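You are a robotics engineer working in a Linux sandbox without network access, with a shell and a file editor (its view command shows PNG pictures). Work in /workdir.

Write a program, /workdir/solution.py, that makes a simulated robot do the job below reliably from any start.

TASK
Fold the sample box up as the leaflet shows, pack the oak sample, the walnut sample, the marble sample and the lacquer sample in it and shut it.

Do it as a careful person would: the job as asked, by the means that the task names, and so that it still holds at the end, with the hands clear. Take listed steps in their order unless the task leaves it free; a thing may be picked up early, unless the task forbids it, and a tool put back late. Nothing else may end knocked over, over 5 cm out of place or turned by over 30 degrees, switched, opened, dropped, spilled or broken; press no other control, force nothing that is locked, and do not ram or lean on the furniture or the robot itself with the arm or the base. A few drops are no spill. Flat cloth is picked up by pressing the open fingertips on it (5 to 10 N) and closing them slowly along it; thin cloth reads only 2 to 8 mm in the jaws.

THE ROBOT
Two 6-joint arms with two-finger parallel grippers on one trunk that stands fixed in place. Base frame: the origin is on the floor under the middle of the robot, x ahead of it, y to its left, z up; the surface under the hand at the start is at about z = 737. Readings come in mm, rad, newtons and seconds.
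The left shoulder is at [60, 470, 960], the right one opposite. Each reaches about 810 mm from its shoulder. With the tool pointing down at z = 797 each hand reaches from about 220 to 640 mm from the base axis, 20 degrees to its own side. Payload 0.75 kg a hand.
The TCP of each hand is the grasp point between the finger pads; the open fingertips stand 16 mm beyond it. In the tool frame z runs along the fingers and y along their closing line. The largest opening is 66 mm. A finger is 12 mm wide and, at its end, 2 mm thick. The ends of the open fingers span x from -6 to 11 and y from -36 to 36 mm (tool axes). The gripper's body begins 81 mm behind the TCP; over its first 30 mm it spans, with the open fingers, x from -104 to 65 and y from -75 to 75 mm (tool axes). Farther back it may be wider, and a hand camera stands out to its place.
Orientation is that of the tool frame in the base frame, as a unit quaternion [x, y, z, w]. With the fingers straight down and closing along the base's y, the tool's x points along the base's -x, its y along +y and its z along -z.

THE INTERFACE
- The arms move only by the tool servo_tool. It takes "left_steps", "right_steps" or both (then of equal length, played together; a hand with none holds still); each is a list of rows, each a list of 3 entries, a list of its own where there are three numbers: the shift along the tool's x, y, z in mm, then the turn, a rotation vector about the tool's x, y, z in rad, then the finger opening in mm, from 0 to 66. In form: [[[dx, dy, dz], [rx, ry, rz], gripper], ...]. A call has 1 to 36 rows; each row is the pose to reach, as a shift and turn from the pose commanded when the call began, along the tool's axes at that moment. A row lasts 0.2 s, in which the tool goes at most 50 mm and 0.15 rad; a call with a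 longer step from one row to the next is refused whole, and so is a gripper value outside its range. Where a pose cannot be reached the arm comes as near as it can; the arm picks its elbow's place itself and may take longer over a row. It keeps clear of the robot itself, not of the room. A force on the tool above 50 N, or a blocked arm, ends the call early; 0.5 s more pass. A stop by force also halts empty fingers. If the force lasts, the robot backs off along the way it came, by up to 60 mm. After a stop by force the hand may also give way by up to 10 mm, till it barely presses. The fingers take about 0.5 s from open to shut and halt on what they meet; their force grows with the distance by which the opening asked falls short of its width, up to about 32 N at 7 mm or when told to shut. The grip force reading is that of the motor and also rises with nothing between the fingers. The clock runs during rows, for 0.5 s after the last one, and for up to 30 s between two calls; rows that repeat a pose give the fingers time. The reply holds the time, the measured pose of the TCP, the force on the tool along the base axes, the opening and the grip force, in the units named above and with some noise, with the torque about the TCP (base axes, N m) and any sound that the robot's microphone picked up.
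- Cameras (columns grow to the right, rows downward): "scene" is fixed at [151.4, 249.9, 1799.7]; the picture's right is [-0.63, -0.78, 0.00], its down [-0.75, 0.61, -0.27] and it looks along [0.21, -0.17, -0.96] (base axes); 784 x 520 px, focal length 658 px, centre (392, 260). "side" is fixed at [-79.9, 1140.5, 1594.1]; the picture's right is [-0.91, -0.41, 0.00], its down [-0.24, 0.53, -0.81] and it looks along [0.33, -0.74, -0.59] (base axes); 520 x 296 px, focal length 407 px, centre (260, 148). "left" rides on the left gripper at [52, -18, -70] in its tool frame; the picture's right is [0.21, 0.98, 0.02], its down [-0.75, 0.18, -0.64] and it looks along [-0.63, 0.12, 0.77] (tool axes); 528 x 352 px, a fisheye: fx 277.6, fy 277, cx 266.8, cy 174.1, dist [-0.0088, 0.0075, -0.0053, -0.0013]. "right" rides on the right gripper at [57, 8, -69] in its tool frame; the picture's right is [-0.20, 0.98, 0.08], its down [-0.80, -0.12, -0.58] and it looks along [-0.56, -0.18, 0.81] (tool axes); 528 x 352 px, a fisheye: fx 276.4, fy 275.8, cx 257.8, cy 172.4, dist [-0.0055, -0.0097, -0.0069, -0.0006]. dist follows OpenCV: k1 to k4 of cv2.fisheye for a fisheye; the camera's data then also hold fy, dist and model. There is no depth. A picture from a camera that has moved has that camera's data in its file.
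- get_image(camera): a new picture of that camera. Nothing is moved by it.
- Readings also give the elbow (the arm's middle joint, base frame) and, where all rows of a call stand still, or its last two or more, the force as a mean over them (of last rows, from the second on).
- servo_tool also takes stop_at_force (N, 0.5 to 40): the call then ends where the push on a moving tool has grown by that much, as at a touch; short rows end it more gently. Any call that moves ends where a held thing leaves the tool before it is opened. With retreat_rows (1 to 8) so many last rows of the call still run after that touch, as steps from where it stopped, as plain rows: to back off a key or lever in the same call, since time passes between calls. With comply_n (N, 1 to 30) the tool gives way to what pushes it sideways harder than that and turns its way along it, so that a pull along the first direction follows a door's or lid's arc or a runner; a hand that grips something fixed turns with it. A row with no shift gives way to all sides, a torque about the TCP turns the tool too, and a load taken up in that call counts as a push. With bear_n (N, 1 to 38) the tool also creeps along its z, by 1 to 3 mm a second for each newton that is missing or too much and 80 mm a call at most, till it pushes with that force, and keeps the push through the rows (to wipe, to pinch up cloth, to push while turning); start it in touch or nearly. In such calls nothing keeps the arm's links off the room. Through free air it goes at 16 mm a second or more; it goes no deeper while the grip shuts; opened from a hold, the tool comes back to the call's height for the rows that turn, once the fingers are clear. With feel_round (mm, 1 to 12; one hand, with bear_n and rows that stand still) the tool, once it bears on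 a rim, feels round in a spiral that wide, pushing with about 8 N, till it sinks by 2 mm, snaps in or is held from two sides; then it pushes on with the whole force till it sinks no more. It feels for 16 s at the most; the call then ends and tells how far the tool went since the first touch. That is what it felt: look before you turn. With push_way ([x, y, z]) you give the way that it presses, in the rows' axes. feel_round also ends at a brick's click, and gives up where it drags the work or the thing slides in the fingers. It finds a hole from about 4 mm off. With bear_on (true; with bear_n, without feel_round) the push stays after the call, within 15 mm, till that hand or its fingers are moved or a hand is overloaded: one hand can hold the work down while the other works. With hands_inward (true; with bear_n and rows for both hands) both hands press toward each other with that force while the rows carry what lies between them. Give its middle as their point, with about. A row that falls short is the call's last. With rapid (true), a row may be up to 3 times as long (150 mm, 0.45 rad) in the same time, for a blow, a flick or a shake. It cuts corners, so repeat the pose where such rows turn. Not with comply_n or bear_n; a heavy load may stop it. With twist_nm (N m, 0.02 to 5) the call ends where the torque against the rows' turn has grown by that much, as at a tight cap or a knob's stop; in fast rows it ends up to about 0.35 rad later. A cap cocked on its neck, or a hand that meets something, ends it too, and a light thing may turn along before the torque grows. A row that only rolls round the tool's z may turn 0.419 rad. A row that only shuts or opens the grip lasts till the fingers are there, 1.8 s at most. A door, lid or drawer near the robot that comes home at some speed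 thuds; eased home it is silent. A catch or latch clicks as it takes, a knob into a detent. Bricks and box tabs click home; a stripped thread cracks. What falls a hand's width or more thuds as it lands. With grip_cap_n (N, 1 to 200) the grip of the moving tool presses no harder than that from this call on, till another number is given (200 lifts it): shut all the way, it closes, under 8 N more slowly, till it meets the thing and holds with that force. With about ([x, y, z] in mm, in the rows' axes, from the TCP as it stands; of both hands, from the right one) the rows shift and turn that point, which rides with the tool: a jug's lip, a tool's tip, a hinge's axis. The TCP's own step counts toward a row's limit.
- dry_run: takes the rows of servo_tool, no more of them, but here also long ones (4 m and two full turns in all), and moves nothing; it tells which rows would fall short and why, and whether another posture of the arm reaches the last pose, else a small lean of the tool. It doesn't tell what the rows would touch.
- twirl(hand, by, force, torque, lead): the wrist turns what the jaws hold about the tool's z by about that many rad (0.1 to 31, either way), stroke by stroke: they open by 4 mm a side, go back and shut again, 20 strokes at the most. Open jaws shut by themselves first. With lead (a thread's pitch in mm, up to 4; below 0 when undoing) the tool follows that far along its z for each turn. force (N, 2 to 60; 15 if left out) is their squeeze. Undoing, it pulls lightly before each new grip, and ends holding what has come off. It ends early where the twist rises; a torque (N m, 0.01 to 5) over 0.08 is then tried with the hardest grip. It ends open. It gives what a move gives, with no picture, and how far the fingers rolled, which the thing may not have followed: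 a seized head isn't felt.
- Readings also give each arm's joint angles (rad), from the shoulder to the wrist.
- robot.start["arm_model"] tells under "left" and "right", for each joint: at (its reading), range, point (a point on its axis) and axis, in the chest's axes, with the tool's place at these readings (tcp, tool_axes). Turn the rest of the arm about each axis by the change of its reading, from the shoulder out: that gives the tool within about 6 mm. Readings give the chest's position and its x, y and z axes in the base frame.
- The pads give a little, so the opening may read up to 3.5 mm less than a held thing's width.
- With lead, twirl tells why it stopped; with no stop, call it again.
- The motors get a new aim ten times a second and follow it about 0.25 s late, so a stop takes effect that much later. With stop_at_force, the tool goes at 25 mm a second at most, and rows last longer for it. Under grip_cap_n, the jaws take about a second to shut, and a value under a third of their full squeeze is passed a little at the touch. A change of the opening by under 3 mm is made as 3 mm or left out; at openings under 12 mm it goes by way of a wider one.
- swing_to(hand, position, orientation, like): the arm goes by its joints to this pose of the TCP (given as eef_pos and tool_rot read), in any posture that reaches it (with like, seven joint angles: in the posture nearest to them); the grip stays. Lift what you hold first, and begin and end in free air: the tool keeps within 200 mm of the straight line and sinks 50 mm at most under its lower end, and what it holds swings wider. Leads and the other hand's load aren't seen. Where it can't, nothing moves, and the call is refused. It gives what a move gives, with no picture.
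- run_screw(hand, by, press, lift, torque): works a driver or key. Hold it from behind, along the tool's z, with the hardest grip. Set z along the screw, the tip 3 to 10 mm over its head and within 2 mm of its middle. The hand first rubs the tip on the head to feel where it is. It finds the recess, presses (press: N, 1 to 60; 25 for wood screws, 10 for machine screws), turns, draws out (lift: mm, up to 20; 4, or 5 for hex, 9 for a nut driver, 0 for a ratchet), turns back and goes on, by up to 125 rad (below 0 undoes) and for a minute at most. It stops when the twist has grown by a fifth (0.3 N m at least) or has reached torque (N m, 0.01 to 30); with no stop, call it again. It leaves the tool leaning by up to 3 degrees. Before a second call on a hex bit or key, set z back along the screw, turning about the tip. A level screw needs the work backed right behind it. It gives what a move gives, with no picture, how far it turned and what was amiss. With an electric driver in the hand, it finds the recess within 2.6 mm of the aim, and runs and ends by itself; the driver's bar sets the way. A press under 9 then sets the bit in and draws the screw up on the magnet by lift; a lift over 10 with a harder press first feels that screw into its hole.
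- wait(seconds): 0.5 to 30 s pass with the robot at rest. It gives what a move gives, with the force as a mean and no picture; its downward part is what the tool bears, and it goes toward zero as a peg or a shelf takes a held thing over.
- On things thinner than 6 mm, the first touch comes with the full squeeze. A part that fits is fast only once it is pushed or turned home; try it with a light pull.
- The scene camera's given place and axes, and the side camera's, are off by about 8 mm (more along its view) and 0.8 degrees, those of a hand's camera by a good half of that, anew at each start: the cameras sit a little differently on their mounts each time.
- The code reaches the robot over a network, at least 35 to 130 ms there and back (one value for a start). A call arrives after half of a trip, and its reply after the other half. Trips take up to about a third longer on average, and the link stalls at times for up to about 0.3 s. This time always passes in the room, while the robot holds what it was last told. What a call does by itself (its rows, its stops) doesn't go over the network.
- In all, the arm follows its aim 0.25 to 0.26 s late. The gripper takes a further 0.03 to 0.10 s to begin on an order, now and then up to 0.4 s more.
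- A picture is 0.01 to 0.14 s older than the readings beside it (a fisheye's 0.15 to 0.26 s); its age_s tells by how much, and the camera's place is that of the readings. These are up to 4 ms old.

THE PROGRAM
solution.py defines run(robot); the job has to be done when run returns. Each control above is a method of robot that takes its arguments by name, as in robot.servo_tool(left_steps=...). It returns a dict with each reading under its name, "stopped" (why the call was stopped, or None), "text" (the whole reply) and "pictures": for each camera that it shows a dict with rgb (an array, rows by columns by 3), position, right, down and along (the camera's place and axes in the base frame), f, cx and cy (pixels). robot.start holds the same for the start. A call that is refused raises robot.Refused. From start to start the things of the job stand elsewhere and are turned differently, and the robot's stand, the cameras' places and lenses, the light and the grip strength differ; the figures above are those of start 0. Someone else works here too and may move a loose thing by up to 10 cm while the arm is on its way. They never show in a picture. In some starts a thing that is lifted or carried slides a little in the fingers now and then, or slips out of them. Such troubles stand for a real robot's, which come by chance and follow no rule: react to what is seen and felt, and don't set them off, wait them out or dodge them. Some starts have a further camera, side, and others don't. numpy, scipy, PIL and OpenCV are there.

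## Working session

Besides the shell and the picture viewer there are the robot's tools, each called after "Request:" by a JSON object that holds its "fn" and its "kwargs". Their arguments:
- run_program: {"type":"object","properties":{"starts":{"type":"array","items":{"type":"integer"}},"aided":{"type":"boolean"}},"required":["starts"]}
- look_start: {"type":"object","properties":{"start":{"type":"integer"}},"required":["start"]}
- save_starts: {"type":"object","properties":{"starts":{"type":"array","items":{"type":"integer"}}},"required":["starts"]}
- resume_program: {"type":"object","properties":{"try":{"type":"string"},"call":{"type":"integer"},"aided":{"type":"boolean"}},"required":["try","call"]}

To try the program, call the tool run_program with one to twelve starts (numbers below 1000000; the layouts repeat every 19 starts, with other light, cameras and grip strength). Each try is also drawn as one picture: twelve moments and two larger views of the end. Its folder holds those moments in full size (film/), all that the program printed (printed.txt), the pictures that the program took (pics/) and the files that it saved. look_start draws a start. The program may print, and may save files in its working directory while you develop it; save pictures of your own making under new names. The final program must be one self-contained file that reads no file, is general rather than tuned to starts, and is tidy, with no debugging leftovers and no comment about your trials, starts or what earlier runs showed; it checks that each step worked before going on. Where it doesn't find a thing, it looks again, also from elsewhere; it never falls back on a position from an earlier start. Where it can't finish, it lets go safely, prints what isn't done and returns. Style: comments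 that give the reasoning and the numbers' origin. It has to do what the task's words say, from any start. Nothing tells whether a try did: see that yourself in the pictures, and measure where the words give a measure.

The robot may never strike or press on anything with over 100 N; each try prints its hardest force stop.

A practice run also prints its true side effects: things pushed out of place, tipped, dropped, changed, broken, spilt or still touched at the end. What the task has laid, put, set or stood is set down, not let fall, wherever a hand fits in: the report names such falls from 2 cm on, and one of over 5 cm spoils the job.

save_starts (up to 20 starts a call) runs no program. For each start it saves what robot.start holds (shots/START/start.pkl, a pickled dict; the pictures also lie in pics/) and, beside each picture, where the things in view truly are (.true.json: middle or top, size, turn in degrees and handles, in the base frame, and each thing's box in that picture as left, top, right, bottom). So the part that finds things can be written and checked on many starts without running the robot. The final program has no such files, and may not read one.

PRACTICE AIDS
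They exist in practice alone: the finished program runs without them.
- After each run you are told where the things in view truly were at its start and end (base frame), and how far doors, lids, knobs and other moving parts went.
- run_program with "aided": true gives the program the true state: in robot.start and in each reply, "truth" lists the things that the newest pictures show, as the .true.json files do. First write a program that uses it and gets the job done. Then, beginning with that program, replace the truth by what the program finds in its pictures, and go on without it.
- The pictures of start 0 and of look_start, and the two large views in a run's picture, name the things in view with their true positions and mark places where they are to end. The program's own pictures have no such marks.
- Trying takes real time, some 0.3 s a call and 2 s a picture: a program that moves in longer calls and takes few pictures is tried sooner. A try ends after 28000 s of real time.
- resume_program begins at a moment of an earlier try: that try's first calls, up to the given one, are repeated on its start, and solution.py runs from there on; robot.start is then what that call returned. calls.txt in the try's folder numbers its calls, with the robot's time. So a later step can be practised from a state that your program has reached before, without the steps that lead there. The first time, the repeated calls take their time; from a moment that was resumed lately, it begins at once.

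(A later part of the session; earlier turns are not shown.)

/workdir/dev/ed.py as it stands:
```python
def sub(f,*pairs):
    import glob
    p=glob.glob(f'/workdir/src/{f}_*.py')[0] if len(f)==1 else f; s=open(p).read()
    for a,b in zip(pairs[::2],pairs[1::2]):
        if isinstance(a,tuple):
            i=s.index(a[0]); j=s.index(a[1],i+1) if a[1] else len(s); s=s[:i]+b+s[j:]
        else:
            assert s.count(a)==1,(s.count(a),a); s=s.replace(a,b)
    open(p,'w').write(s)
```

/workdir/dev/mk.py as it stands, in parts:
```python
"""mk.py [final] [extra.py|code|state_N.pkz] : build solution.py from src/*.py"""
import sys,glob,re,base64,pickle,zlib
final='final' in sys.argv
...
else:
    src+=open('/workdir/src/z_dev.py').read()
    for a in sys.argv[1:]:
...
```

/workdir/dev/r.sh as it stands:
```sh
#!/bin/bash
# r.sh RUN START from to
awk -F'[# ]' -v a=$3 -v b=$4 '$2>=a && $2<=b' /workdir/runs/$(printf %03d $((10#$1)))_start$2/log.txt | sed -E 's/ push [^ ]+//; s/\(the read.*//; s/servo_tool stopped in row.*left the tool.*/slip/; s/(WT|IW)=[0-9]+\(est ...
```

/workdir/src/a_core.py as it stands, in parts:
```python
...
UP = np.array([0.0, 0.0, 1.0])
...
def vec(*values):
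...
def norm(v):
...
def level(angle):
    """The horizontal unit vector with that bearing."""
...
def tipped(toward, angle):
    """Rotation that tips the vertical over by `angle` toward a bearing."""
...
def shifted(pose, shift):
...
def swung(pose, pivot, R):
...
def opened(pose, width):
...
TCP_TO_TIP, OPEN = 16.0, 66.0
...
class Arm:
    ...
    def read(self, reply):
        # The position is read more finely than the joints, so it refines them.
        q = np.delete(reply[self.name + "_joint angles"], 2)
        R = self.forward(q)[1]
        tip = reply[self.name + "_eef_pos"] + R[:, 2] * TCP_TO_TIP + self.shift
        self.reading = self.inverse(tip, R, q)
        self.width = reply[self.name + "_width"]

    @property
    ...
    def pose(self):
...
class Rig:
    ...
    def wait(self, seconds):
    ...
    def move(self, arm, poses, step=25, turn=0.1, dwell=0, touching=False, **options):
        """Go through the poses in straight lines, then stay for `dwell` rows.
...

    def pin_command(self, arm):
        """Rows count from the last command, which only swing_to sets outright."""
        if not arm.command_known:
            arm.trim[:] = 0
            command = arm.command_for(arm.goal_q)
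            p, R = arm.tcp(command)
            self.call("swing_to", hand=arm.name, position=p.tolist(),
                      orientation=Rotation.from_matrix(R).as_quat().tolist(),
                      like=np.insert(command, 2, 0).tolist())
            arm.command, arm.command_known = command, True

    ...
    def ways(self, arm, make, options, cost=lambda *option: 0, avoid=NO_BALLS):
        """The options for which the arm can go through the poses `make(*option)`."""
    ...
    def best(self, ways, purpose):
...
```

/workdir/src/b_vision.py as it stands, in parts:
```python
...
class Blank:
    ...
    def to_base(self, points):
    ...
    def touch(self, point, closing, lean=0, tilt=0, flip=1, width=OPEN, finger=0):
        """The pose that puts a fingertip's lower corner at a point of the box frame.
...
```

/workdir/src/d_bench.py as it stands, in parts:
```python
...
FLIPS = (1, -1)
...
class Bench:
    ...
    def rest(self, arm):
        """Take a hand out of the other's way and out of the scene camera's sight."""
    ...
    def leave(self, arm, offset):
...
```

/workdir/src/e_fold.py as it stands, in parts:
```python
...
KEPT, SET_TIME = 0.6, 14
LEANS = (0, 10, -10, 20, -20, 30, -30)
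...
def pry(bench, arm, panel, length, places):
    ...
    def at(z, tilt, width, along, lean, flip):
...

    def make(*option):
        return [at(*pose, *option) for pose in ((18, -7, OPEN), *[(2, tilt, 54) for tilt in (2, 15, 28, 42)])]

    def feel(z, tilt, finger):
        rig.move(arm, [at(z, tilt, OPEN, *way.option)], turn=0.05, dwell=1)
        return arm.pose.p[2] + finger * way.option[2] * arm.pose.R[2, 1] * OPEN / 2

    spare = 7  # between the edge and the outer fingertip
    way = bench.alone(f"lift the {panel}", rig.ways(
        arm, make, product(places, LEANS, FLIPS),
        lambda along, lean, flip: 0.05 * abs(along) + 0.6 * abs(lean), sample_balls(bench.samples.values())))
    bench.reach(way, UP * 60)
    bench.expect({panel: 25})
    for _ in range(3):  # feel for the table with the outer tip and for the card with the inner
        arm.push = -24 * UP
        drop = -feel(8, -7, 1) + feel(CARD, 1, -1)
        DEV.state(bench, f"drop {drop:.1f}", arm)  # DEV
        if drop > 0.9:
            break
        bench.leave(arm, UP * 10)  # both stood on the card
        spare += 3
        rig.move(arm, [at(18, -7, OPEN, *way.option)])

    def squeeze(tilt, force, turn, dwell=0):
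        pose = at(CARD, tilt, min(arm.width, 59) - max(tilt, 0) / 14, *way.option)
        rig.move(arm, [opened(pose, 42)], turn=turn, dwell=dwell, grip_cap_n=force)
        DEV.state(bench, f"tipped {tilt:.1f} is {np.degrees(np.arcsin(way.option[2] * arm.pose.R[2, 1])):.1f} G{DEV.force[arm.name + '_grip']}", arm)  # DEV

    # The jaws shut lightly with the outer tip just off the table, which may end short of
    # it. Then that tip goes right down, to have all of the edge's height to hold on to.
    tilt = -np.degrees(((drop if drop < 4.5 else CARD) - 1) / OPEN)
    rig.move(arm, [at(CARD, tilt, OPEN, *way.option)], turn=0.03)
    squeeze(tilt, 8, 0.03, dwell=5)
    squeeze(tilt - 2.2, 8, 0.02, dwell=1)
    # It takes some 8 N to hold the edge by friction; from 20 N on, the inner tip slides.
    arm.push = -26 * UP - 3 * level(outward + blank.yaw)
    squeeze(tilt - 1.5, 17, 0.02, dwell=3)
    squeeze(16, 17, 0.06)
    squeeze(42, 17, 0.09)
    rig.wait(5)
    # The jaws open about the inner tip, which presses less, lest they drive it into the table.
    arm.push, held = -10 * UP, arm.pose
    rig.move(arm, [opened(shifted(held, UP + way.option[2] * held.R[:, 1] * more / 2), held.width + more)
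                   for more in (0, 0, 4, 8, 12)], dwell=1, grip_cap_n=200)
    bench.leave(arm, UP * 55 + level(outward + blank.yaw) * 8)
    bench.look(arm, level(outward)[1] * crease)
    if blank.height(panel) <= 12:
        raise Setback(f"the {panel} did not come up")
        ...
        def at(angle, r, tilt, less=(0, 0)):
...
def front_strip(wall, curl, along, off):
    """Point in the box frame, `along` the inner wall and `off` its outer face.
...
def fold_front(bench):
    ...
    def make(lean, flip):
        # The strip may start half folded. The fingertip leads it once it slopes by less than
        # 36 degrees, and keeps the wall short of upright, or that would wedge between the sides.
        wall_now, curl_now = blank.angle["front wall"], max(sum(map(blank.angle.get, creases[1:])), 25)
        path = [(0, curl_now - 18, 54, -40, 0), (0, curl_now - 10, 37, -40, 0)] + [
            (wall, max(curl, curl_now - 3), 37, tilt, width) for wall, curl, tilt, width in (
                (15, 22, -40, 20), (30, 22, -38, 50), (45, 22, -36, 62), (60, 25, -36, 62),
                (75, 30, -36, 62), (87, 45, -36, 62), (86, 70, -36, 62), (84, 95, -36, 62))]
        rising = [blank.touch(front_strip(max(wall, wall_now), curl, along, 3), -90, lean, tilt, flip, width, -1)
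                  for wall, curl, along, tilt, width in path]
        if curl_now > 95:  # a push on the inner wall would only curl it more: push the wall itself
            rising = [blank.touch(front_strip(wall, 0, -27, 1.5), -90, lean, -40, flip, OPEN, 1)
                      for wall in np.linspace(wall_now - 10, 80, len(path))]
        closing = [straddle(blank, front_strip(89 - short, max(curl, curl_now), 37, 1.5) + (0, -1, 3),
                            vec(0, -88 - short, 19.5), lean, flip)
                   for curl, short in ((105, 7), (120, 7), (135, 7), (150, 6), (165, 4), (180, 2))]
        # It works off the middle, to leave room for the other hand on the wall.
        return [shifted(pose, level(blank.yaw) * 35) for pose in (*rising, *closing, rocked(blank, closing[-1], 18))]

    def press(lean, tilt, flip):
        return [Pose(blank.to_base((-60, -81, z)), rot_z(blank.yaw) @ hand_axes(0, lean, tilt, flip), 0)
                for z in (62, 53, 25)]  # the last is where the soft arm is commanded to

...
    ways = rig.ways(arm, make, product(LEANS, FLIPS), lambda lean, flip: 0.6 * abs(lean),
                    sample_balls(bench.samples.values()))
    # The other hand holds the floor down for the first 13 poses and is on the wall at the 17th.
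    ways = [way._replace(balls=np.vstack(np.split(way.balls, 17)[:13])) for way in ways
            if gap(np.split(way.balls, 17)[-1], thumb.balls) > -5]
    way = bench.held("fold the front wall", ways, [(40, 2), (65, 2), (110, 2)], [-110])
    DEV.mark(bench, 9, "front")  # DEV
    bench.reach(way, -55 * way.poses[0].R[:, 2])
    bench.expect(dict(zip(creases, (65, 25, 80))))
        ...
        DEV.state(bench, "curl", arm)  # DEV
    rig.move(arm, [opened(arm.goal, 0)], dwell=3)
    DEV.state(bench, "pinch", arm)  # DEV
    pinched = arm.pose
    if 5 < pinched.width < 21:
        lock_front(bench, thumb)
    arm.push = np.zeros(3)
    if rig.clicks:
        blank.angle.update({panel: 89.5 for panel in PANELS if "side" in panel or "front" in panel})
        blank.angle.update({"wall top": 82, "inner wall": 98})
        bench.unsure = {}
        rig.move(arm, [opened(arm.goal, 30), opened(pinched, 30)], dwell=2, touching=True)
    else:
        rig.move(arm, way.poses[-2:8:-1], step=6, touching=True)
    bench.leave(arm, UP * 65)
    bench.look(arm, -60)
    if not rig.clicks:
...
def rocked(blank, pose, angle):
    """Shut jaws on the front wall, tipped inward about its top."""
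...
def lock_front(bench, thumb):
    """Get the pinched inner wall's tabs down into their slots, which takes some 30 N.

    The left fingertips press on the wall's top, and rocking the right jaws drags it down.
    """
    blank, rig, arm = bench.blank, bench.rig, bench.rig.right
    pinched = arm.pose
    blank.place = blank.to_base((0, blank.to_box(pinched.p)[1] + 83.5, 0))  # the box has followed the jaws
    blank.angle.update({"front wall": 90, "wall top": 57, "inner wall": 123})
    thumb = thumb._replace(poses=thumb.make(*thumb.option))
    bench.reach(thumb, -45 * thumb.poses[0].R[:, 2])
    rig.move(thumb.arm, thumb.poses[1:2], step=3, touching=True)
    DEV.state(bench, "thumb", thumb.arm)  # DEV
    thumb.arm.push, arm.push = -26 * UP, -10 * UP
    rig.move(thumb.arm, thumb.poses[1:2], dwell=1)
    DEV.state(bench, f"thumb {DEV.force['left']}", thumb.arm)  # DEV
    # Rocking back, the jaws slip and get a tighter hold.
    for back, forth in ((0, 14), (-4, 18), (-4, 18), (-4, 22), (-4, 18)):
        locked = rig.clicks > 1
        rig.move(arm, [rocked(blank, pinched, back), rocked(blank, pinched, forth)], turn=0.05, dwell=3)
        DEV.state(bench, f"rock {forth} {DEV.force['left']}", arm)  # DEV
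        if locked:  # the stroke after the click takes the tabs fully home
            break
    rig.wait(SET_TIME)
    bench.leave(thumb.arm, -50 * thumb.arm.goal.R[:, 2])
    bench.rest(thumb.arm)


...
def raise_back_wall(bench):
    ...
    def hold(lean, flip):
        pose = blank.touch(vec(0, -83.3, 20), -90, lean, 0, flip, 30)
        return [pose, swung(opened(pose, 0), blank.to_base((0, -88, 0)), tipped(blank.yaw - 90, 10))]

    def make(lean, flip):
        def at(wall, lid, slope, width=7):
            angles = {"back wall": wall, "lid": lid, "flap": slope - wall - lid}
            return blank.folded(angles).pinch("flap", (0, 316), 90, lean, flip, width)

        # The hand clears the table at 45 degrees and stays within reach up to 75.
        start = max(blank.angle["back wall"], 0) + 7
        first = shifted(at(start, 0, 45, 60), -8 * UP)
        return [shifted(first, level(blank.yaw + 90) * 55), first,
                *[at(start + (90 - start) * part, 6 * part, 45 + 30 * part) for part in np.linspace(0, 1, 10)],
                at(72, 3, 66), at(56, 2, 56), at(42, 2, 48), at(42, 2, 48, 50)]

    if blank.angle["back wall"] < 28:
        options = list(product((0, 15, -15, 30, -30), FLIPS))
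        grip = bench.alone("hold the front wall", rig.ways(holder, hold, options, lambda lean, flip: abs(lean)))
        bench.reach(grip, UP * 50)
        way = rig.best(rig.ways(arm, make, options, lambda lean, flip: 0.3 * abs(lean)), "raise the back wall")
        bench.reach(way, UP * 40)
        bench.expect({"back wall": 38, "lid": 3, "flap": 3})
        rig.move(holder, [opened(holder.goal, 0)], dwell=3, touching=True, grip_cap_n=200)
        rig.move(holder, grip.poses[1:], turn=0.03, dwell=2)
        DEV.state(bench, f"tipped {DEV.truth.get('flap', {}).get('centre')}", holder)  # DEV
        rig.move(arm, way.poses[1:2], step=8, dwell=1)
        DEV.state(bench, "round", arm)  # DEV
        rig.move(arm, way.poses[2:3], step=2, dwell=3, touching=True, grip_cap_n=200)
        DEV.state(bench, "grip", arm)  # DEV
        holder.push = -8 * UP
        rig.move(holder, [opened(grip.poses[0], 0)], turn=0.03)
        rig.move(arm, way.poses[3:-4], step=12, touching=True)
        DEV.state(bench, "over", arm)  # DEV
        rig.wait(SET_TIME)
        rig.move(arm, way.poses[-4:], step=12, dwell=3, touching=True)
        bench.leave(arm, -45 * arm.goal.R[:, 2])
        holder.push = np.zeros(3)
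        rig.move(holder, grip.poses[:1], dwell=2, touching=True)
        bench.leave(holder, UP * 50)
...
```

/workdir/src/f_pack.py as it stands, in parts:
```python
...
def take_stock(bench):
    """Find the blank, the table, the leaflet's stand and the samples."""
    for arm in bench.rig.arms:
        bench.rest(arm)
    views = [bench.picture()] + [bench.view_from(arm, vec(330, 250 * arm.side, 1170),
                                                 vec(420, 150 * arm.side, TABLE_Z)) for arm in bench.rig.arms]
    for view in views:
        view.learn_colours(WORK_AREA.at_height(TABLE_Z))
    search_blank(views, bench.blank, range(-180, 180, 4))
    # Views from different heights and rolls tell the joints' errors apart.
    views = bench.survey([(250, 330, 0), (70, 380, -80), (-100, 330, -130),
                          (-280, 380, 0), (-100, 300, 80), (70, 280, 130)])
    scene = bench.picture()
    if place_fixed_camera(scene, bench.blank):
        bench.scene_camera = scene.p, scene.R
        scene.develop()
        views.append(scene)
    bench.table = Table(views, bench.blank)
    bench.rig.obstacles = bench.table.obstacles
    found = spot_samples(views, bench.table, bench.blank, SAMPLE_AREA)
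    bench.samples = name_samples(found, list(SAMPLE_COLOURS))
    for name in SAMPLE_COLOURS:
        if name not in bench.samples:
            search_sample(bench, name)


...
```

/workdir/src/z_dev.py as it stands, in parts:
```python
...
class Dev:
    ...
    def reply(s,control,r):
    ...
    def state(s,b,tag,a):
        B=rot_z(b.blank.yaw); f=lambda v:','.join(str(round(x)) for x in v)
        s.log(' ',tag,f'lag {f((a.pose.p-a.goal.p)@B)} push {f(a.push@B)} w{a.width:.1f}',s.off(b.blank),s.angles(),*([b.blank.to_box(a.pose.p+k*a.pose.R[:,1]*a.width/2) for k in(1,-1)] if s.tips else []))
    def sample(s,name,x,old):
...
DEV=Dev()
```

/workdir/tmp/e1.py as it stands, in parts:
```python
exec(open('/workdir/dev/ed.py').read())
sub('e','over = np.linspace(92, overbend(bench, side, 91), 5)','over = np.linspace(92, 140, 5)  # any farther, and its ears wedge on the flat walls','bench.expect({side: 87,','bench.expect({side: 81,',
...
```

```bash
cd /workdir && dev/r.sh 90 1 370 381; tail -3 runs/090_start1/calls.txt | cut -c1-300; ls runs/090_start1 | head -20; for s in 0 1 3; do echo S$s; grep -E "drop|tipped [-0-9]" runs/088_start$s/log.txt | sed -E 's/ push [^ ]+//; s/ err [^ ]+//; s/^#[0-9]+ +//; s/tipped //; s/ is [^ ]+//; s/ lag//' | tr '\n' '|' | sed -E 's/drop/\ndrop/g; s/ +/ /g'; echo; done
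```

```text
#375 drop 2.9 lag -2,-2,0 w65.3 err 0,2,-1,0 RS=80 LS=78 RFE=87 LFE=86 RBE=94 LBE=93 [ -2.3 -131.3 2.8] [ -2.4 -196.5 4.1]
#377 tipped -1.7 is -1.5 G8.5 lag -3,-1,0 w55.4 err 0,2,-1,0 [ -2.5 -131.3 2.5] [ -2.7 -186.7 1. ]
#378 tipped -3.9 is -3.2 G5.5 lag -2,-5,0 w50.7 err 0,2,-1,0 [ -2.4 -136.7 2.7] [ -2.5 -187.3 -0.2]
#379 tipped -3.2 is -2.4 G17.1 lag -2,-8,0 w48.6 err 0,2,-1,0 [ -2.2 -138.2 2.5] [ -2.4 -186.8 0.4]
#380 tipped 16.0 is 16.8 G15.4 lag -2,-9,1 w47.8 err 0,2,-1,0 WT=6 IW=15 [ -1.9 -138.1 3.2] [ -2. -183.8 17. ]
#381 !! servo_tool stopped in row 6 (right hand): the force on the tool passed its limit at 50 N 
#381 SETBACK the right arm was stopped: stopped in row 6 (right hand): the force on the tool passed its limit at 50 N 

383 876.6 s servo_tool
384 877.4 s swing_to
385 881.2 s servo_tool
calls.txt
film
film.png
joints.txt
log.txt
pics
printed.txt
solution.py
state_9.pkz
S0

drop 7.9 -3,5,0 w64.4 |-1.7 G9.0 -1,4,0 w52.6 |-3.9 G6.9 -5,4,0 w52.2 |-3.2 G15.6 -5,4,0 w51.1 |16.0 G15.2 -5,3,0 w50.4 LS=21|42.0 G15.2 -5,3,1 w48.2 LS=49|
drop 2.4 -3,3,1 w65.9 |-1.2 G4.8 -1,3,1 w62.6 |-3.4 G6.0 4,3,2 w53.6 |-2.7 G15.1 3,4,1 w50.0 |16.0 G15.6 3,5,1 w47.5 RS=19|42.0 G9.6 4,5,2 w44.3 RS=44|
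drop 2.7 -4,-4,0 w65.2 |-1.5 G9.1 -4,-2,0 w53.6 |-3.7 G6.6 -4,-5,1 w52.9 |-3.0 G15.6 -3,-5,0 w52.6 |16.0 G15.0 -3,-6,0 w51.5 WT=10 IW=11|42.0 G15.2 -4,-5,1 w48.6 WT=3 IW=50|
S1

drop 2.5 0,1,0 w65.5 |-1.3 G5.2 0,1,0 w56.4 |-3.5 G6.2 -5,1,0 w48.9 |-2.8 G16.3 -9,1,0 w47.6 |16.0 G14.8 -10,1,0 w46.8 LS=20|42.0 G16.0 -8,0,2 w45.5 LS=46|
drop 3.3 -2,2,0 w66.0 |-2.0 G6.9 -1,2,0 w60.8 |-4.2 G6.3 4,2,1 w50.7 |-3.5 G8.1 3,5,0 w44.7 |16.0 G6.9 1,6,1 w44.2 RS=18|42.0 G5.8 0,5,3 w44.2 RS=44|
drop 2.6 -2,-1,0 w65.5 |-1.4 G5.5 -2,0,-1 w56.4 |-3.6 G7.1 -2,-5,0 w49.9 |-2.9 G15.3 -1,-8,0 w48.6 |16.0 G15.4 -1,-9,1 w48.1 WT=6 IW=15|42.0 G16.8 -1,-9,1 w46.0 WT=2 IW=48|
S3

drop 3.1 -2,2,0 w65.1 |-1.8 G9.3 0,3,0 w54.3 |-4.0 G6.5 -5,2,0 w49.1 |-3.3 G15.9 -7,2,0 w48.3 |16.0 G12.8 -5,0,0 w47.2 LS=20|42.0 G15.4 -3,-2,2 w45.6 LS=46|
drop 3.4 -3,1,1 w65.6 |-2.1 G5.6 1,1,1 w62.1 |-4.3 G3.6 4,2,2 w52.7 |-3.6 G5.5 1,4,1 w43.7 |16.0 G4.4 0,6,2 w43.5 RS=18|42.0 G4.7 1,6,4 w43.5 RS=44|
drop 2.7 -1,-2,-1 w65.3 |-1.5 G8.8 -2,-2,0 w55.9 |-3.7 G5.2 -2,-4,0 w54.8 |-3.0 G15.6 -2,-5,-1 w52.4 |16.0 G15.8 -1,-5,0 w51.6 WT=10 IW=11|42.0 G15.7 1,-2,1 w48.6 WT=4 IW=48|
```

```bash
cd /workdir && cat > tmp/e.py <<'E'
exec(open('/workdir/dev/ed.py').read())
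sub('e',
('''    def feel(z, tilt, finger):''','''    spare = 7'''),
'''    def tip(finger):
        return arm.pose.p + finger * way.option[2] * arm.pose.R[:, 1] * arm.width / 2

    def feel(z, tilt, finger):
        rig.move(arm, [at(z, tilt, OPEN, *way.option)], turn=0.05, dwell=1)
        return tip(finger)[2]

''',
'arm.push = -24 * UP','arm.push = -21 * UP',
'''        DEV.state(bench, f"tipped {tilt:.1f} is {np.degrees(np.arcsin(way.option[2] * arm.pose.R[2, 1])):.1f} G{DEV.force[arm.name + '_grip']}", arm)  # DEV''',
'''        DEV.state(bench, f"tipped {tilt:.1f} G{DEV.force[arm.name + '_grip']:.0f}", arm)  # DEV''',
('''    squeeze(tilt, 8, 0.03, dwell=5)''','''    rig.wait(5)'''),
'''    outer = tip(1)
    squeeze(tilt, 8, 0.03, dwell=5)
    if (outer - tip(1)) @ level(outward + blank.yaw) < 2:  # it still sticks to the table
        squeeze(tilt + 0.9, 8, 0.03, dwell=3)
    squeeze(tilt - 1.8, 8, 0.02, dwell=1)
    # It takes some 5 N to hold the edge by friction; at the push's force the inner tip slides.
    arm.push = -21 * UP - 3 * level(outward + blank.yaw)
    squeeze(tilt - 1.2, 13, 0.02, dwell=3)
    squeeze(16, 13, 0.06)
    squeeze(42, 13, 0.07)
''')
sub('z', "w{a.width:.1f}',", "w{a.width:.1f} F{norm(vec(*s.force[a.name])):.0f}',")
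sub('e','''DEV.state(bench, f"thumb {DEV.force['left']}", thumb.arm)''','''DEV.state(bench, "thumb", thumb.arm)''',
'''{DEV.force['left']}", arm)''','''L{norm(vec(*DEV.force['left'])):.0f}", arm)''')
E
python3 tmp/e.py; python3 dev/mk.py runs/088_start1/state_9.pkz "DEV.patience=1;DEV.last=10;DEV.tips=True"
```

```text
resume at call 366
2396 lines
```

Request:
{"fn": "resume_program", "kwargs": {"try": "088_start1", "call": 366, "aided": true}}

```text
start 1: the program ran to its end; ended at 1079 s after 101 calls; force stops 0; side effects: none; picture: runs/091_start1/film.png
truly, at the start (base frame, mm): sample box middle [373.0, 129.0, 738.0], turned -12.0 degrees; oak sample middle [449.0, -283.0, 745.0], turned 145.0 degrees; sample box inside top [373.0, 130.0, 740.0], turned -12.0 degrees; walnut sample middle [561.0, -149.0, 745.0], turned -105.0 degrees; marble sample middle [254.0, -151.0, 745.0], turned -112.0 degrees; lacquer sample middle [224.0, -258.0, 745.0], turned 69.0 degrees; sample box left front ear middle [237.0, 42.0, 738.0], turned to -0.0 degrees (shut 90.0, open 0.0); sample box front wall middle [350.0, 20.0, 738.0], turned to -0.0 degrees (shut 90.0, open 0.0); sample box left side middle [260.0, 152.0, 738.0], turned to 0.0 degrees (shut 90.0, open 0.0); sample box wall top middle [345.0, -7.0, 738.0], turned to -0.0 degrees (shut 90.0, open 0.0); sample box inner wall middle [339.0, -33.0, 738.0], turned to 0.0 degrees (shut 90.0, open 0.0); sample box right front ear middle [463.0, -5.0, 738.0], turned to -0.0 degrees (shut 90.0, open 0.0); sample box left back ear middle [282.0, 260.0, 738.0], turned to 0.0 degrees (shut 90.0, open 0.0); sample box back wall middle [395.0, 237.0, 738.0], turned to -0.0 degrees (shut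 90.0, open 0.0); sample box right side middle [486.0, 105.0, 738.0], turned to 0.0 degrees (shut 90.0, open 0.0); sample box right back ear middle [508.0, 213.0, 738.0], turned to 0.0 degrees (shut 90.0, open 0.0)
truly, at the end (base frame, mm): sample box middle [396.0, -58.0, 738.0], turned -3.0 degrees; oak sample middle [489.0, -304.0, 745.0], turned 112.0 degrees; sample box inside top [396.0, -56.0, 740.0], turned -3.0 degrees; walnut sample middle [562.0, -230.0, 745.0], turned -65.0 degrees; marble sample middle [289.0, -342.0, 745.0], turned -60.0 degrees; lacquer sample middle [224.0, -258.0, 745.0], turned 69.0 degrees; sample box lid flap middle [414.0, 249.0, 796.0], turned to 1.2 degrees (shut 90.0, open 0.0); sample box left lid wing middle [303.0, 163.0, 765.0], turned to 0.1 degrees (shut 90.0, open 0.0); sample box wall top middle [389.0, -172.0, 781.0], turned to 43.2 degrees (shut 90.0, open 0.0); sample box inner wall middle [390.0, -148.0, 788.0], turned to 71.8 degrees (shut 90.0, open 0.0); sample box left front ear middle [326.0, -140.0, 764.0], turned to 84.3 degrees (shut 90.0, open 0.0); sample box front wall middle [390.0, -159.0, 758.0], turned to 54.3 degrees (shut 90.0, open 0.0); sample box lid middle [408.0, 154.0, 764.0], turned to 18.3 degrees (shut 90.0, open 0.0); sample box right front ear middle [455.0, -147.0, 765.0], turned to 85.8 degrees (shut 90.0, open 0.0); sample box right lid wing middle [514.0, 150.0, 765.0], turned to 0.0 degrees (shut 90.0, open 0.0); sample box left side middle [302.0, -53.0, 762.0], turned to 85.5 degrees (shut 90.0, open 0.0)
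truly, parts that move: sample box left front ear turns from 90 (shut) to 0 (open) degrees: -0 at the start, -0 to 90 on the way, 84.3 at the end; sample box front wall turns from 90 (shut) to 0 (open) degrees: -0 at the start, -0.1 to 90.7 on the way, 54.3 at the end; sample box left side turns from 90 (shut) to 0 (open) degrees: 0 at the start, 0 to 89.9 on the way, 85.5 at the end; sample box wall top turns from 90 (shut) to 0 (open) degrees: -0 at the start, -0 to 81.6 on the way, 43.2 at the end; sample box inner wall turns from 90 (shut) to 0 (open) degrees: 0 at the start, -0.2 to 136.3 on the way, 71.8 at the end; sample box right front ear turns from 90 (shut) to 0 (open) degrees: -0 at the start, -0 to 90 on the way, 85.8 at the end; sample box left back ear turns from 90 (shut) to 0 (open) degrees: 0 at the start, 0 to 93.3 on the way, 93 at the end; sample box back wall turns from 90 (shut) to 0 (open) degrees: -0 at the start, -1.5 to 0.6 on the way, 0 at the end
Could not raise the back wall: the back wall stands at 2 degrees.
```

```bash
cd /workdir && dev/r.sh 91 1 376 900 | grep -v -E "curl|slip"
```

```text
#377 tipped -1.5 G6 lag -1,-1,0 w56.2 F20 err 1,3,-1,0 [ -1. -131.3 2.7] [ -1.2 -187.5 1.3]
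#378 tipped -3.3 G6 lag -1,-4,0 w53.6 F10 err 1,3,-1,0 [ -0.9 -133.9 2.7] [ -1. -187.4 -0. ]
#379 tipped -2.7 G13 lag -1,-5,0 w52.8 F31 err 1,3,-1,0 [ -0.8 -134.3 2.6] [ -0.9 -187.1 0.4]
#380 tipped 16.0 G11 lag -1,-6,0 w52.0 F33 err 1,3,-1,0 WT=10 IW=11 [ -0.6 -134.5 2.9] [ -0.6 -184.5 17.4]
#381 tipped 42.0 G13 lag 0,-5,1 w48.9 F40 err 1,3,-1,0 WT=6 IW=46 [ -0.5 -134.4 3.7] [ -0.4 -170.5 36.6]
#388 look 0.97 [395. -39.] -2 err 0,2,-1,0 WT=1(est 7) IW=24
#388 plan press on the front wall left (28, 26, 1) 35 10
#388 held fold the front wall (0, -1) 29 ((40, 2), 0, 0, -1, 66.0) 20 29 False
#396 look 0.97 [395. -39.] -2 err 0,2,-1,0 WT=1(est 7)
#400 up lag 2,0,2 w61.6 F11 err 0,1,-1,0 FW=78 WT=10 IW=45 [ 36.7 -65.7 87.8] [ 36.4 -115.3 51.4]
#424 pinch lag -3,-1,-2 w10.1 F15 err 2,6,-1,0 WT=49 IW=126 [ 31.9 -81.4 17.6] [ 31.9 -91.5 17.7]
#425 tight travel left [3, 2, 1, 2, 0]
#430 thumb lag 1,3,0 w0.0 F10 err 1,3,-1,0 WT=58 IW=121 [-59.4 -78.3 53. ] [-59.4 -78.3 53. ]
#431 thumb lag 1,3,-2 w0.0 F21 err 1,3,-1,0 [-59.3 -77.6 51.4] [-59.3 -77.6 51.4]
#432 !! servo_tool heard: click, click
#432 rock 14 L19 lag 0,5,-2 w12.5 F9 err 1,3,-1,0 WT=81 IW=100 [ 31.9 -80.4 14. ] [ 31.9 -92.6 16.9]
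#433 rock 18 L14 lag -2,4,-4 w15.1 F11 err 3,4,-1,1 [ 29.5 -81.9 11.4] [ 29.4 -96.3 15.9]
#443 look 0.88 [392. -45.] -3 err 0,2,-1,0 
#443 ===== 10 raise the back wall t=1006
#443 plan hold the front wall right (0, -1) 40 40
#451 tipped [410.0, 265.0, 793.0] lag 0,0,0 w8.3 F12 err 0,4,-1,0 tilt9 [ -0.3 -83. 21.6] [ -0.3 -91.2 20.2]
#452 round lag 11,25,-1 w57.2 F32 err -8,20,-1,1 WT=70 IW=110 L=16 [ 10.2 354.1 12.1] [ 11.6 313. 51.9]
#453 grip lag 5,9,0 w6.2 F14 err -6,19,-1,0 L=12 [ 5.3 320.3 38.3] [ 5.4 315.8 42.7]
#456 over lag -4,-2,-2 w7.5 F15 err -3,10,-1,-1 [ -4.3 75.7 226.8] [ -4.3 68.5 228.8]
#465 look 0.81 [397. -54.] -3 err 1,3,-7,0 tilt8 FW=80(est 90) WT=45(est 82) IW=80(est 98)
#465 SETBACK the back wall stands at 2 degrees
```

```bash
cd /workdir && cat > tmp/e.py <<'E'
exec(open('/workdir/dev/ed.py').read())
sub('a','''        self.width = reply[self.name + "_width"]
''','''        self.width, self.force = reply[self.name + "_width"], norm(reply[self.name + "_force"])
''',
'''    def pin_command(self, arm):''','''    def bear_down(self, arm):
        """Press as hard as is safe: till the reading, which stops a call at 50 N, is near 38 N."""
        for _ in range(4):
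            arm.push = arm.push - UP * np.clip(0.8 * (38 - arm.force), -5, 18)
            self.move(arm, [arm.goal])

    def pin_command(self, arm):''')
sub('e',
'blank.to_base((-60, -81, z))','blank.to_base((-60, -82.5, z))',
('''    thumb = rig.best(''','''    ways = rig.ways(arm, make, product(LEANS, FLIPS), lambda lean, flip: 0.6 * abs(lean),'''),
'''    bench.rest(arm)
    thumb = rig.best(rig.ways(rig.left, press, product((12, 20, 28), (20, 26, 34), FLIPS),
                              lambda lean, tilt, flip: 0.5 * lean + 0.5 * abs(tilt - 28)), "press on the front wall")
''',
('''    thumb.arm.push, arm.push = -26 * UP, -10 * UP''','''    bench.leave(thumb.arm'''),
'''    rig.bear_down(thumb.arm)
    DEV.state(bench, "thumb", thumb.arm)  # DEV
    arm.push = -10 * UP
    # Rocking back, the jaws slip and get a tighter hold.
    for back, forth in ((0, 14), (-4, 18), (-4, 18), (-4, 22), (-4, 18)):
        locked = rig.clicks > 1
        rig.move(arm, [rocked(blank, pinched, back), rocked(blank, pinched, forth)], turn=0.05, dwell=3)
        DEV.state(bench, f"rock {forth} L{thumb.arm.force:.0f}", arm)  # DEV
        rig.wait(SET_TIME)
        DEV.state(bench, "thumb", thumb.arm)  # DEV
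        if locked:  # the stroke after the click takes the tabs fully home
            break
''',
'''swung(opened(pose, 0), blank.to_base((0, -88, 0)), tipped(blank.yaw - 90, 10))]''','''swung(opened(pose, 6.5), blank.to_base((0, -88, 0)), tipped(blank.yaw - 90, 6))]''',
'''        start = max(blank.angle["back wall"], 0) + 7
        first = shifted(at(start, 0, 45, 60), -8 * UP)''',
'''        start = max(blank.angle["back wall"], 0) + 5
        first = at(start, 0, 45, OPEN)''',
'rig.move(holder, [opened(holder.goal, 0)], dwell=3','rig.move(holder, [opened(holder.goal, 6.5)], dwell=3',
'rig.move(holder, [opened(grip.poses[0], 0)], turn=0.03)','rig.move(holder, [opened(grip.poses[0], 6.5)], turn=0.03)')
sub('z', "F{norm(vec(*s.force[a.name])):.0f}", "F{a.force:.0f}")
E
python3 tmp/e.py; python3 dev/mk.py runs/091_start1/front.pkz "DEV.patience=1;DEV.last=10;DEV.tips=True"
```

```text
resume at call 396
2404 lines
```

Request:
{"fn": "resume_program", "kwargs": {"try": "091_start1", "call": 396, "aided": true}}

```text
start 1: the program ran to its end; ended at 966 s after 32 calls; force stops 0; side effects: none; picture: runs/092_start1/film.png
truly, at the start (base frame, mm): sample box middle [373.0, 129.0, 738.0], turned -12.0 degrees; oak sample middle [449.0, -283.0, 745.0], turned 145.0 degrees; sample box inside top [373.0, 130.0, 740.0], turned -12.0 degrees; walnut sample middle [561.0, -149.0, 745.0], turned -105.0 degrees; marble sample middle [254.0, -151.0, 745.0], turned -112.0 degrees; lacquer sample middle [224.0, -258.0, 745.0], turned 69.0 degrees; sample box left front ear middle [237.0, 42.0, 738.0], turned to -0.0 degrees (shut 90.0, open 0.0); sample box front wall middle [350.0, 20.0, 738.0], turned to -0.0 degrees (shut 90.0, open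 0.0); sample box left side middle [260.0, 152.0, 738.0], turned to 0.0 degrees (shut 90.0, open 0.0); sample box wall top middle [345.0, -7.0, 738.0], turned to -0.0 degrees (shut 90.0, open 0.0); sample box inner wall middle [339.0, -33.0, 738.0], turned to 0.0 degrees (shut 90.0, open 0.0); sample box right front ear middle [463.0, -5.0, 738.0], turned to -0.0 degrees (shut 90.0, open 0.0); sample box left back ear middle [282.0, 260.0, 738.0], turned to 0.0 degrees (shut 90.0, open 0.0); sample box back wall middle [395.0, 237.0, 738.0], turned to -0.0 degrees (shut 90.0, open 0.0); sample box right side middle [486.0, 105.0, 738.0], turned to 0.0 degrees (shut 90.0, open 0.0); sample box right back ear middle [508.0, 213.0, 738.0], turned to 0.0 degrees (shut 90.0, open 0.0)
truly, at the end (base frame, mm): sample box middle [395.0, -39.0, 738.0], turned -2.0 degrees; oak sample middle [489.0, -304.0, 745.0], turned 112.0 degrees; sample box inside top [395.0, -37.0, 740.0], turned -2.0 degrees; walnut sample middle [562.0, -230.0, 745.0], turned -65.0 degrees; marble sample middle [289.0, -342.0, 745.0], turned -60.0 degrees; lacquer sample middle [224.0, -258.0, 745.0], turned 69.0 degrees; sample box lid flap middle [405.0, 278.0, 738.0], turned to -0.0 degrees (shut 90.0, open 0.0); sample box inner wall middle [390.0, -200.0, 760.0], turned to 24.2 degrees (shut 90.0, open 0.0); sample box left lid wing middle [297.0, 184.0, 738.0], turned to 0.0 degrees (shut 90.0, open 0.0); sample box wall top middle [391.0, -176.0, 746.0], turned to -0.4 degrees (shut 90.0, open 0.0); sample box lid middle [402.0, 177.0, 738.0], turned to 0.0 degrees (shut 90.0, open 0.0); sample box left front ear middle [325.0, -122.0, 768.0], turned to 86.1 degrees (shut 90.0, open 0.0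); sample box front wall middle [391.0, -149.0, 742.0], turned to 9.0 degrees (shut 90.0, open 0.0); sample box right front ear middle [459.0, -127.0, 767.0], turned to 85.1 degrees (shut 90.0, open 0.0); sample box right lid wing middle [508.0, 177.0, 738.0], turned to 0.0 degrees (shut 90.0, open 0.0); sample box left back ear middle [328.0, 45.0, 767.0], turned to 93.3 degrees (shut 90.0, open 0.0)
truly, parts that move: sample box left front ear turns from 90 (shut) to 0 (open) degrees: -0 at the start, -0 to 86.2 on the way, 86.1 at the end; sample box front wall turns from 90 (shut) to 0 (open) degrees: -0 at the start, -0.1 to 9 on the way, 9 at the end; sample box left side turns from 90 (shut) to 0 (open) degrees: 0 at the start, 0 to 78.3 on the way, 78.3 at the end; sample box wall top turns from 90 (shut) to 0 (open) degrees: -0 at the start, -0.4 to 10.3 on the way, -0.4 at the end; sample box inner wall turns from 90 (shut) to 0 (open) degrees: 0 at the start, -0.2 to 48.5 on the way, 24.2 at the end; sample box right front ear turns from 90 (shut) to 0 (open) degrees: -0 at the start, -0 to 87.4 on the way, 85.1 at the end; sample box left back ear turns from 90 (shut) to 0 (open) degrees: 0 at the start, 0 to 93.3 on the way, 93.3 at the end; sample box back wall turns from 90 (shut) to 0 (open) degrees: -0 at the start, -0 to -0 on the way, -0 at the end
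Could not fold and lock the front wall: the front wall's tabs did not click home.
```

```bash
cd /workdir && dev/r.sh 92 1 376 900 | grep -v -E "curl|slip"
```

```text
#396 ===== 9 fold and lock the front wall t=0
#397 plan press on the front wall left (12, 26, 1) 25 25
#397 held fold the front wall (10, -1) 28 ((40, 2), 0, 0, -1, 66.0) 20 28 True
#401 up lag -1,0,0 w61.6 F11 err 0,1,-1,0 FW=9 IW=24 RS=80 LS=78 RFE=87 LFE=86 RBE=94 LBE=93 [ 28.1 -65.8 86.4] [ 28.3 -115.8 50.4]
#421 pinch lag 0,-1,-3 w0.5 F4 err 0,0,-1,0 RFE=85 [ 28.9 -86.1 18. ] [ 28.9 -86.6 18. ]
#427 look 0.97 [396. -38.] -1 err 0,1,-1,1 WT=-0(est 6)
#427 SETBACK the front wall's tabs did not click home
```

```bash
cd /workdir && cat > tmp/e.py <<'E'
exec(open('/workdir/dev/ed.py').read())
sub('e',
('''            (wall, max(curl, curl_now - 3), 37, tilt, width)''','''        rising = [blank.touch(front_strip(max'''),
'''            (wall, max(curl, curl_now), along, tilt, width) for wall, curl, along, tilt, width in (
                (10, 32, 33, -40, 20), (25, 38, 32, -38, 50), (40, 44, 32, -36, 62), (57, 48, 32, -36, 62),
                (72, 52, 33, -36, 62), (84, 55, 35, -36, 62), (86, 72, 37, -36, 62), (84, 95, 37, -36, 62))]
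''')
E
python3 tmp/e.py; python3 dev/mk.py runs/091_start1/front.pkz "DEV.patience=1;DEV.last=10;DEV.tips=True"
```

```text
resume at call 396
2404 lines
```

Request:
{"fn": "resume_program", "kwargs": {"try": "091_start1", "call": 396, "aided": true}}

```text
start 1: the program ran to its end; ended at 1121 s after 78 calls; force stops 0; side effects: none; picture: runs/093_start1/film.png
truly, at the start (base frame, mm): sample box middle [373.0, 129.0, 738.0], turned -12.0 degrees; oak sample middle [449.0, -283.0, 745.0], turned 145.0 degrees; sample box inside top [373.0, 130.0, 740.0], turned -12.0 degrees; walnut sample middle [561.0, -149.0, 745.0], turned -105.0 degrees; marble sample middle [254.0, -151.0, 745.0], turned -112.0 degrees; lacquer sample middle [224.0, -258.0, 745.0], turned 69.0 degrees; sample box left front ear middle [237.0, 42.0, 738.0], turned to -0.0 degrees (shut 90.0, open 0.0); sample box front wall middle [350.0, 20.0, 738.0], turned to -0.0 degrees (shut 90.0, open 0.0); sample box left side middle [260.0, 152.0, 738.0], turned to 0.0 degrees (shut 90.0, open 0.0); sample box wall top middle [345.0, -7.0, 738.0], turned to -0.0 degrees (shut 90.0, open 0.0); sample box inner wall middle [339.0, -33.0, 738.0], turned to 0.0 degrees (shut 90.0, open 0.0); sample box right front ear middle [463.0, -5.0, 738.0], turned to -0.0 degrees (shut 90.0, open 0.0); sample box left back ear middle [282.0, 260.0, 738.0], turned to 0.0 degrees (shut 90.0, open 0.0); sample box back wall middle [395.0, 237.0, 738.0], turned to -0.0 degrees (shut 90.0, open 0.0); sample box right side middle [486.0, 105.0, 738.0], turned to 0.0 degrees (shut 90.0, open 0.0); sample box right back ear middle [508.0, 213.0, 738.0], turned to 0.0 degrees (shut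 90.0, open 0.0)
truly, at the end (base frame, mm): sample box middle [394.0, -46.0, 738.0], turned -3.0 degrees; oak sample middle [489.0, -304.0, 745.0], turned 112.0 degrees; sample box inside top [394.0, -45.0, 740.0], turned -3.0 degrees; walnut sample middle [562.0, -230.0, 745.0], turned -65.0 degrees; marble sample middle [289.0, -342.0, 745.0], turned -60.0 degrees; lacquer sample middle [224.0, -258.0, 745.0], turned 69.0 degrees; sample box lid flap middle [409.0, 220.0, 882.0], turned to 3.6 degrees (shut 90.0, open 0.0); sample box left lid wing middle [299.0, 150.0, 821.0], turned to 0.0 degrees (shut 90.0, open 0.0); sample box lid middle [404.0, 142.0, 819.0], turned to -0.2 degrees (shut 90.0, open 0.0); sample box wall top middle [389.0, -130.0, 786.0], turned to 88.9 degrees (shut 90.0, open 0.0); sample box left front ear middle [327.0, -126.0, 762.0], turned to 89.6 degrees (shut 90.0, open 0.0); sample box front wall middle [389.0, -133.0, 762.0], turned to 89.4 degrees (shut 90.0, open 0.0); sample box inner wall middle [389.0, -126.0, 763.0], turned to 90.2 degrees (shut 90.0, open 0.0); sample box right lid wing middle [510.0, 138.0, 821.0], turned to 0.0 degrees (shut 90.0, open 0.0); sample box right front ear middle [451.0, -133.0, 762.0], turned to 89.6 degrees (shut 90.0, open 0.0); sample box left back ear middle [334.0, 39.0, 762.0], turned to 93.2 degrees (shut 90.0, open 0.0)
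truly, parts that move: sample box left front ear turns from 90 (shut) to 0 (open) degrees: -0 at the start, -0 to 91.7 on the way, 89.6 at the end; sample box front wall turns from 90 (shut) to 0 (open) degrees: -0 at the start, -0 to 90.7 on the way, 89.4 at the end; sample box left side turns from 90 (shut) to 0 (open) degrees: 0 at the start, 0 to 89.7 on the way, 89.7 at the end; sample box wall top turns from 90 (shut) to 0 (open) degrees: -0 at the start, -0 to 93.9 on the way, 88.9 at the end; sample box inner wall turns from 90 (shut) to 0 (open) degrees: 0 at the start, 0 to 126 on the way, 90.2 at the end; sample box right front ear turns from 90 (shut) to 0 (open) degrees: -0 at the start, -0 to 91.1 on the way, 89.6 at the end; sample box left back ear turns from 90 (shut) to 0 (open) degrees: 0 at the start, 0 to 93.3 on the way, 93.2 at the end; sample box back wall turns from 90 (shut) to 0 (open) degrees: -0 at the start, -1.3 to 38.4 on the way, 38.4 at the end
```

```bash
cd /workdir && dev/r.sh 93 1 400 900 | grep -v -E "curl|slip"
```

```text
#400 up lag 1,0,1 w62.1 F11 err 0,1,-1,0 FW=84 WT=9 IW=40 RS=80 LS=78 RFE=88 LFE=88 RBE=94 LBE=93 [ 30.6 -66.7 83.4] [ 30.4 -116.8 46.7]
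#422 pinch lag 0,0,1 w8.6 F12 err 0,4,-1,0 WT=54 [ 28.8 -80.9 21.2] [ 28.9 -89.5 21.3]
#426 thumb lag 1,-1,1 w0.0 F13 err 0,2,-1,0 WT=59 IW=120 [-59.5 -83.3 54.4] [-59.5 -83.3 54.4]
#430 thumb lag 0,-1,1 w0.0 F35 err 0,2,-1,0 [-59.6 -83.1 53.6] [-59.6 -83.1 53.6]
#431 rock 14 L32 lag 0,5,-1 w12.0 F14 err 0,2,-1,0 WT=76 IW=104 RS=89 LS=89 [ 28.9 -79.4 18.2] [ 29. -91.1 21. ]
#432 thumb lag 0,1,-1 w0.0 F33 err 1,2,-1,0 WT=78 IW=102 [-60. -81.3 51.8] [-60. -81.3 51.8]
#433 !! servo_tool heard: click, click
#433 rock 18 L32 lag -1,6,-4 w14.3 F11 err 1,2,-1,0 WT=92 IW=89 [ 28.1 -79.5 15.1] [ 28.3 -93.2 19.2]
#434 thumb lag -1,2,-3 w0.0 F33 err 1,2,-1,1 [-60.8 -80.6 50.2] [-60.8 -80.6 50.2]
#435 rock 18 L34 lag -1,6,-5 w14.3 F8 err 1,2,-1,1 WT=94 IW=87 [ 27.4 -79.8 13.9] [ 27.5 -93.4 18.1]
#436 thumb lag -1,2,-3 w0.0 F35 err 1,2,-1,1 [-61. -80.4 50.1] [-61. -80.4 50.1]
#445 look 0.85 [393. -43.] -3 err -1,1,-1,0 WT=92(est 82) IW=87(est 98)
#445 ===== 10 raise the back wall t=1043
#445 plan hold the front wall right (0, -1) 44 44
#451 tipped [412.0, 270.0, 767.0] lag 0,-1,0 w8.6 F13 err -2,3,-1,0 tilt5 [ -0. -81.9 21. ] [ -0.1 -90.5 20.1]
#452 round lag 0,0,0 w65.8 F8 err -2,3,-1,0 tilt5 IW=89 [ -0.1 332.6 9.8] [ 0.1 285.9 56.2]
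#455 grip lag 1,-1,-2 w7.0 F3 err -2,5,-1,1 tilt4 FL=26 [ 0.8 311.2 28.4] [ 0.8 306.3 33.4]
#459 over lag -1,1,0 w7.3 F14 err -2,3,-1,0 L=11 FL=-3 [ -0.9 78.8 228.3] [ -0.9 71.7 230.2]
#471 look 0.77 [395. -45.] -3 err 1,2,-1,0 WT=89(est 82) IW=90(est 98) FL=4(est 0)
#471 ===== 11 fold the right wing t=1113
```

```bash
cd /workdir && sed -i 's/blank.angle.update({panel: 89.5 for panel in PANELS if "side" in panel or "front" in panel})/blank.angle.update({panel: 89.5 for panel in PANELS if "side" in panel or "front" in panel or panel in creases})/; /blank.angle.update({"wall top": 82, "inner wall": 98})/d' src/e_fold.py && dev/r.sh 88 0 60 135 | grep -E "sample|goal|=====" | cut -c1-120; dev/r.sh 88 0 620 645
```

```text
#62 sample lacquer [ 510. -270.] moved 0 0.98 err [6. 1.] 1
#64 sample oak [ 313.5 -139.5] moved 2 0.82 err [5.5 1.5] 1
#64 plan carry the oak sample right (0, 0, 1, 0) 19 19
#69 sample oak [ 313.5 -139.5] moved 0 0.9 err [5.5 1.5] 1
#81 sample oak [ 600. -300.] moved 0 0.82 err [8. 1.] 0
#83 sample walnut [511.5 -52.5] moved 2 0.96 err [3.5 0.5] 1
#83 plan carry the walnut sample right (12, 10, 1, 0) 26 26
#89 SETBACK the walnut sample has moved
#96 goal [406. 70. 742.1] 0
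#103 sample walnut [448.5 -30. ] moved 2 0.95 err [5.5 1. ] 2
#103 plan carry the walnut sample right (12, 0, 1, 0) 14 14
#106 sample walnut [447. -27.] moved 3 0.94 err [4. 4.] -2
#115 sample walnut [ 580. -210.] moved 0 0.95 err [3. 0.] 0
#117 sample marble [352.5 -18. ] moved 2 0.94 err [ 4.5 -1. ] 2
#118 plan carry the marble sample left (0, 0, 1, 0) 29 29
#123 sample marble [355.5 -18. ] moved 3 0.95 err [ 7.5 -1. ] 2
#134 sample marble [330. 590.] moved 0 0.94 err [ 6. -3.] 1
#622 put lag -1,0,2 w50.0 err 6,0,0,0 
#624 sample walnut [355.3 -5.4] moved 0 0.94 err [ 5.3 -6.4] -1
#624 ===== 16 pack the marble sample t=1460
#627 sample marble [330. 591.5] moved 2 0.88 err [ 6. -1.5] -1
#627 plan carry the marble sample left (12, 0, 1, -1) 2 2
#630 sample marble [328.5 590. ] moved 2 0.87 err [ 4.5 -3. ] -1
#632 down lag 0,-1,-1 w65.9 err 6,0,0,0 
#633 gripped lag 0,-1,-1 w50.8 err 6,0,0,0 
#636 !! servo_tool left hand out of reach, approached as far as the arm can: row 23 (row 23: the arm would meet the robot's body; short by 10.0 mm and 0.0 rad)
#638 SETBACK the left arm was stopped: out of reach
```

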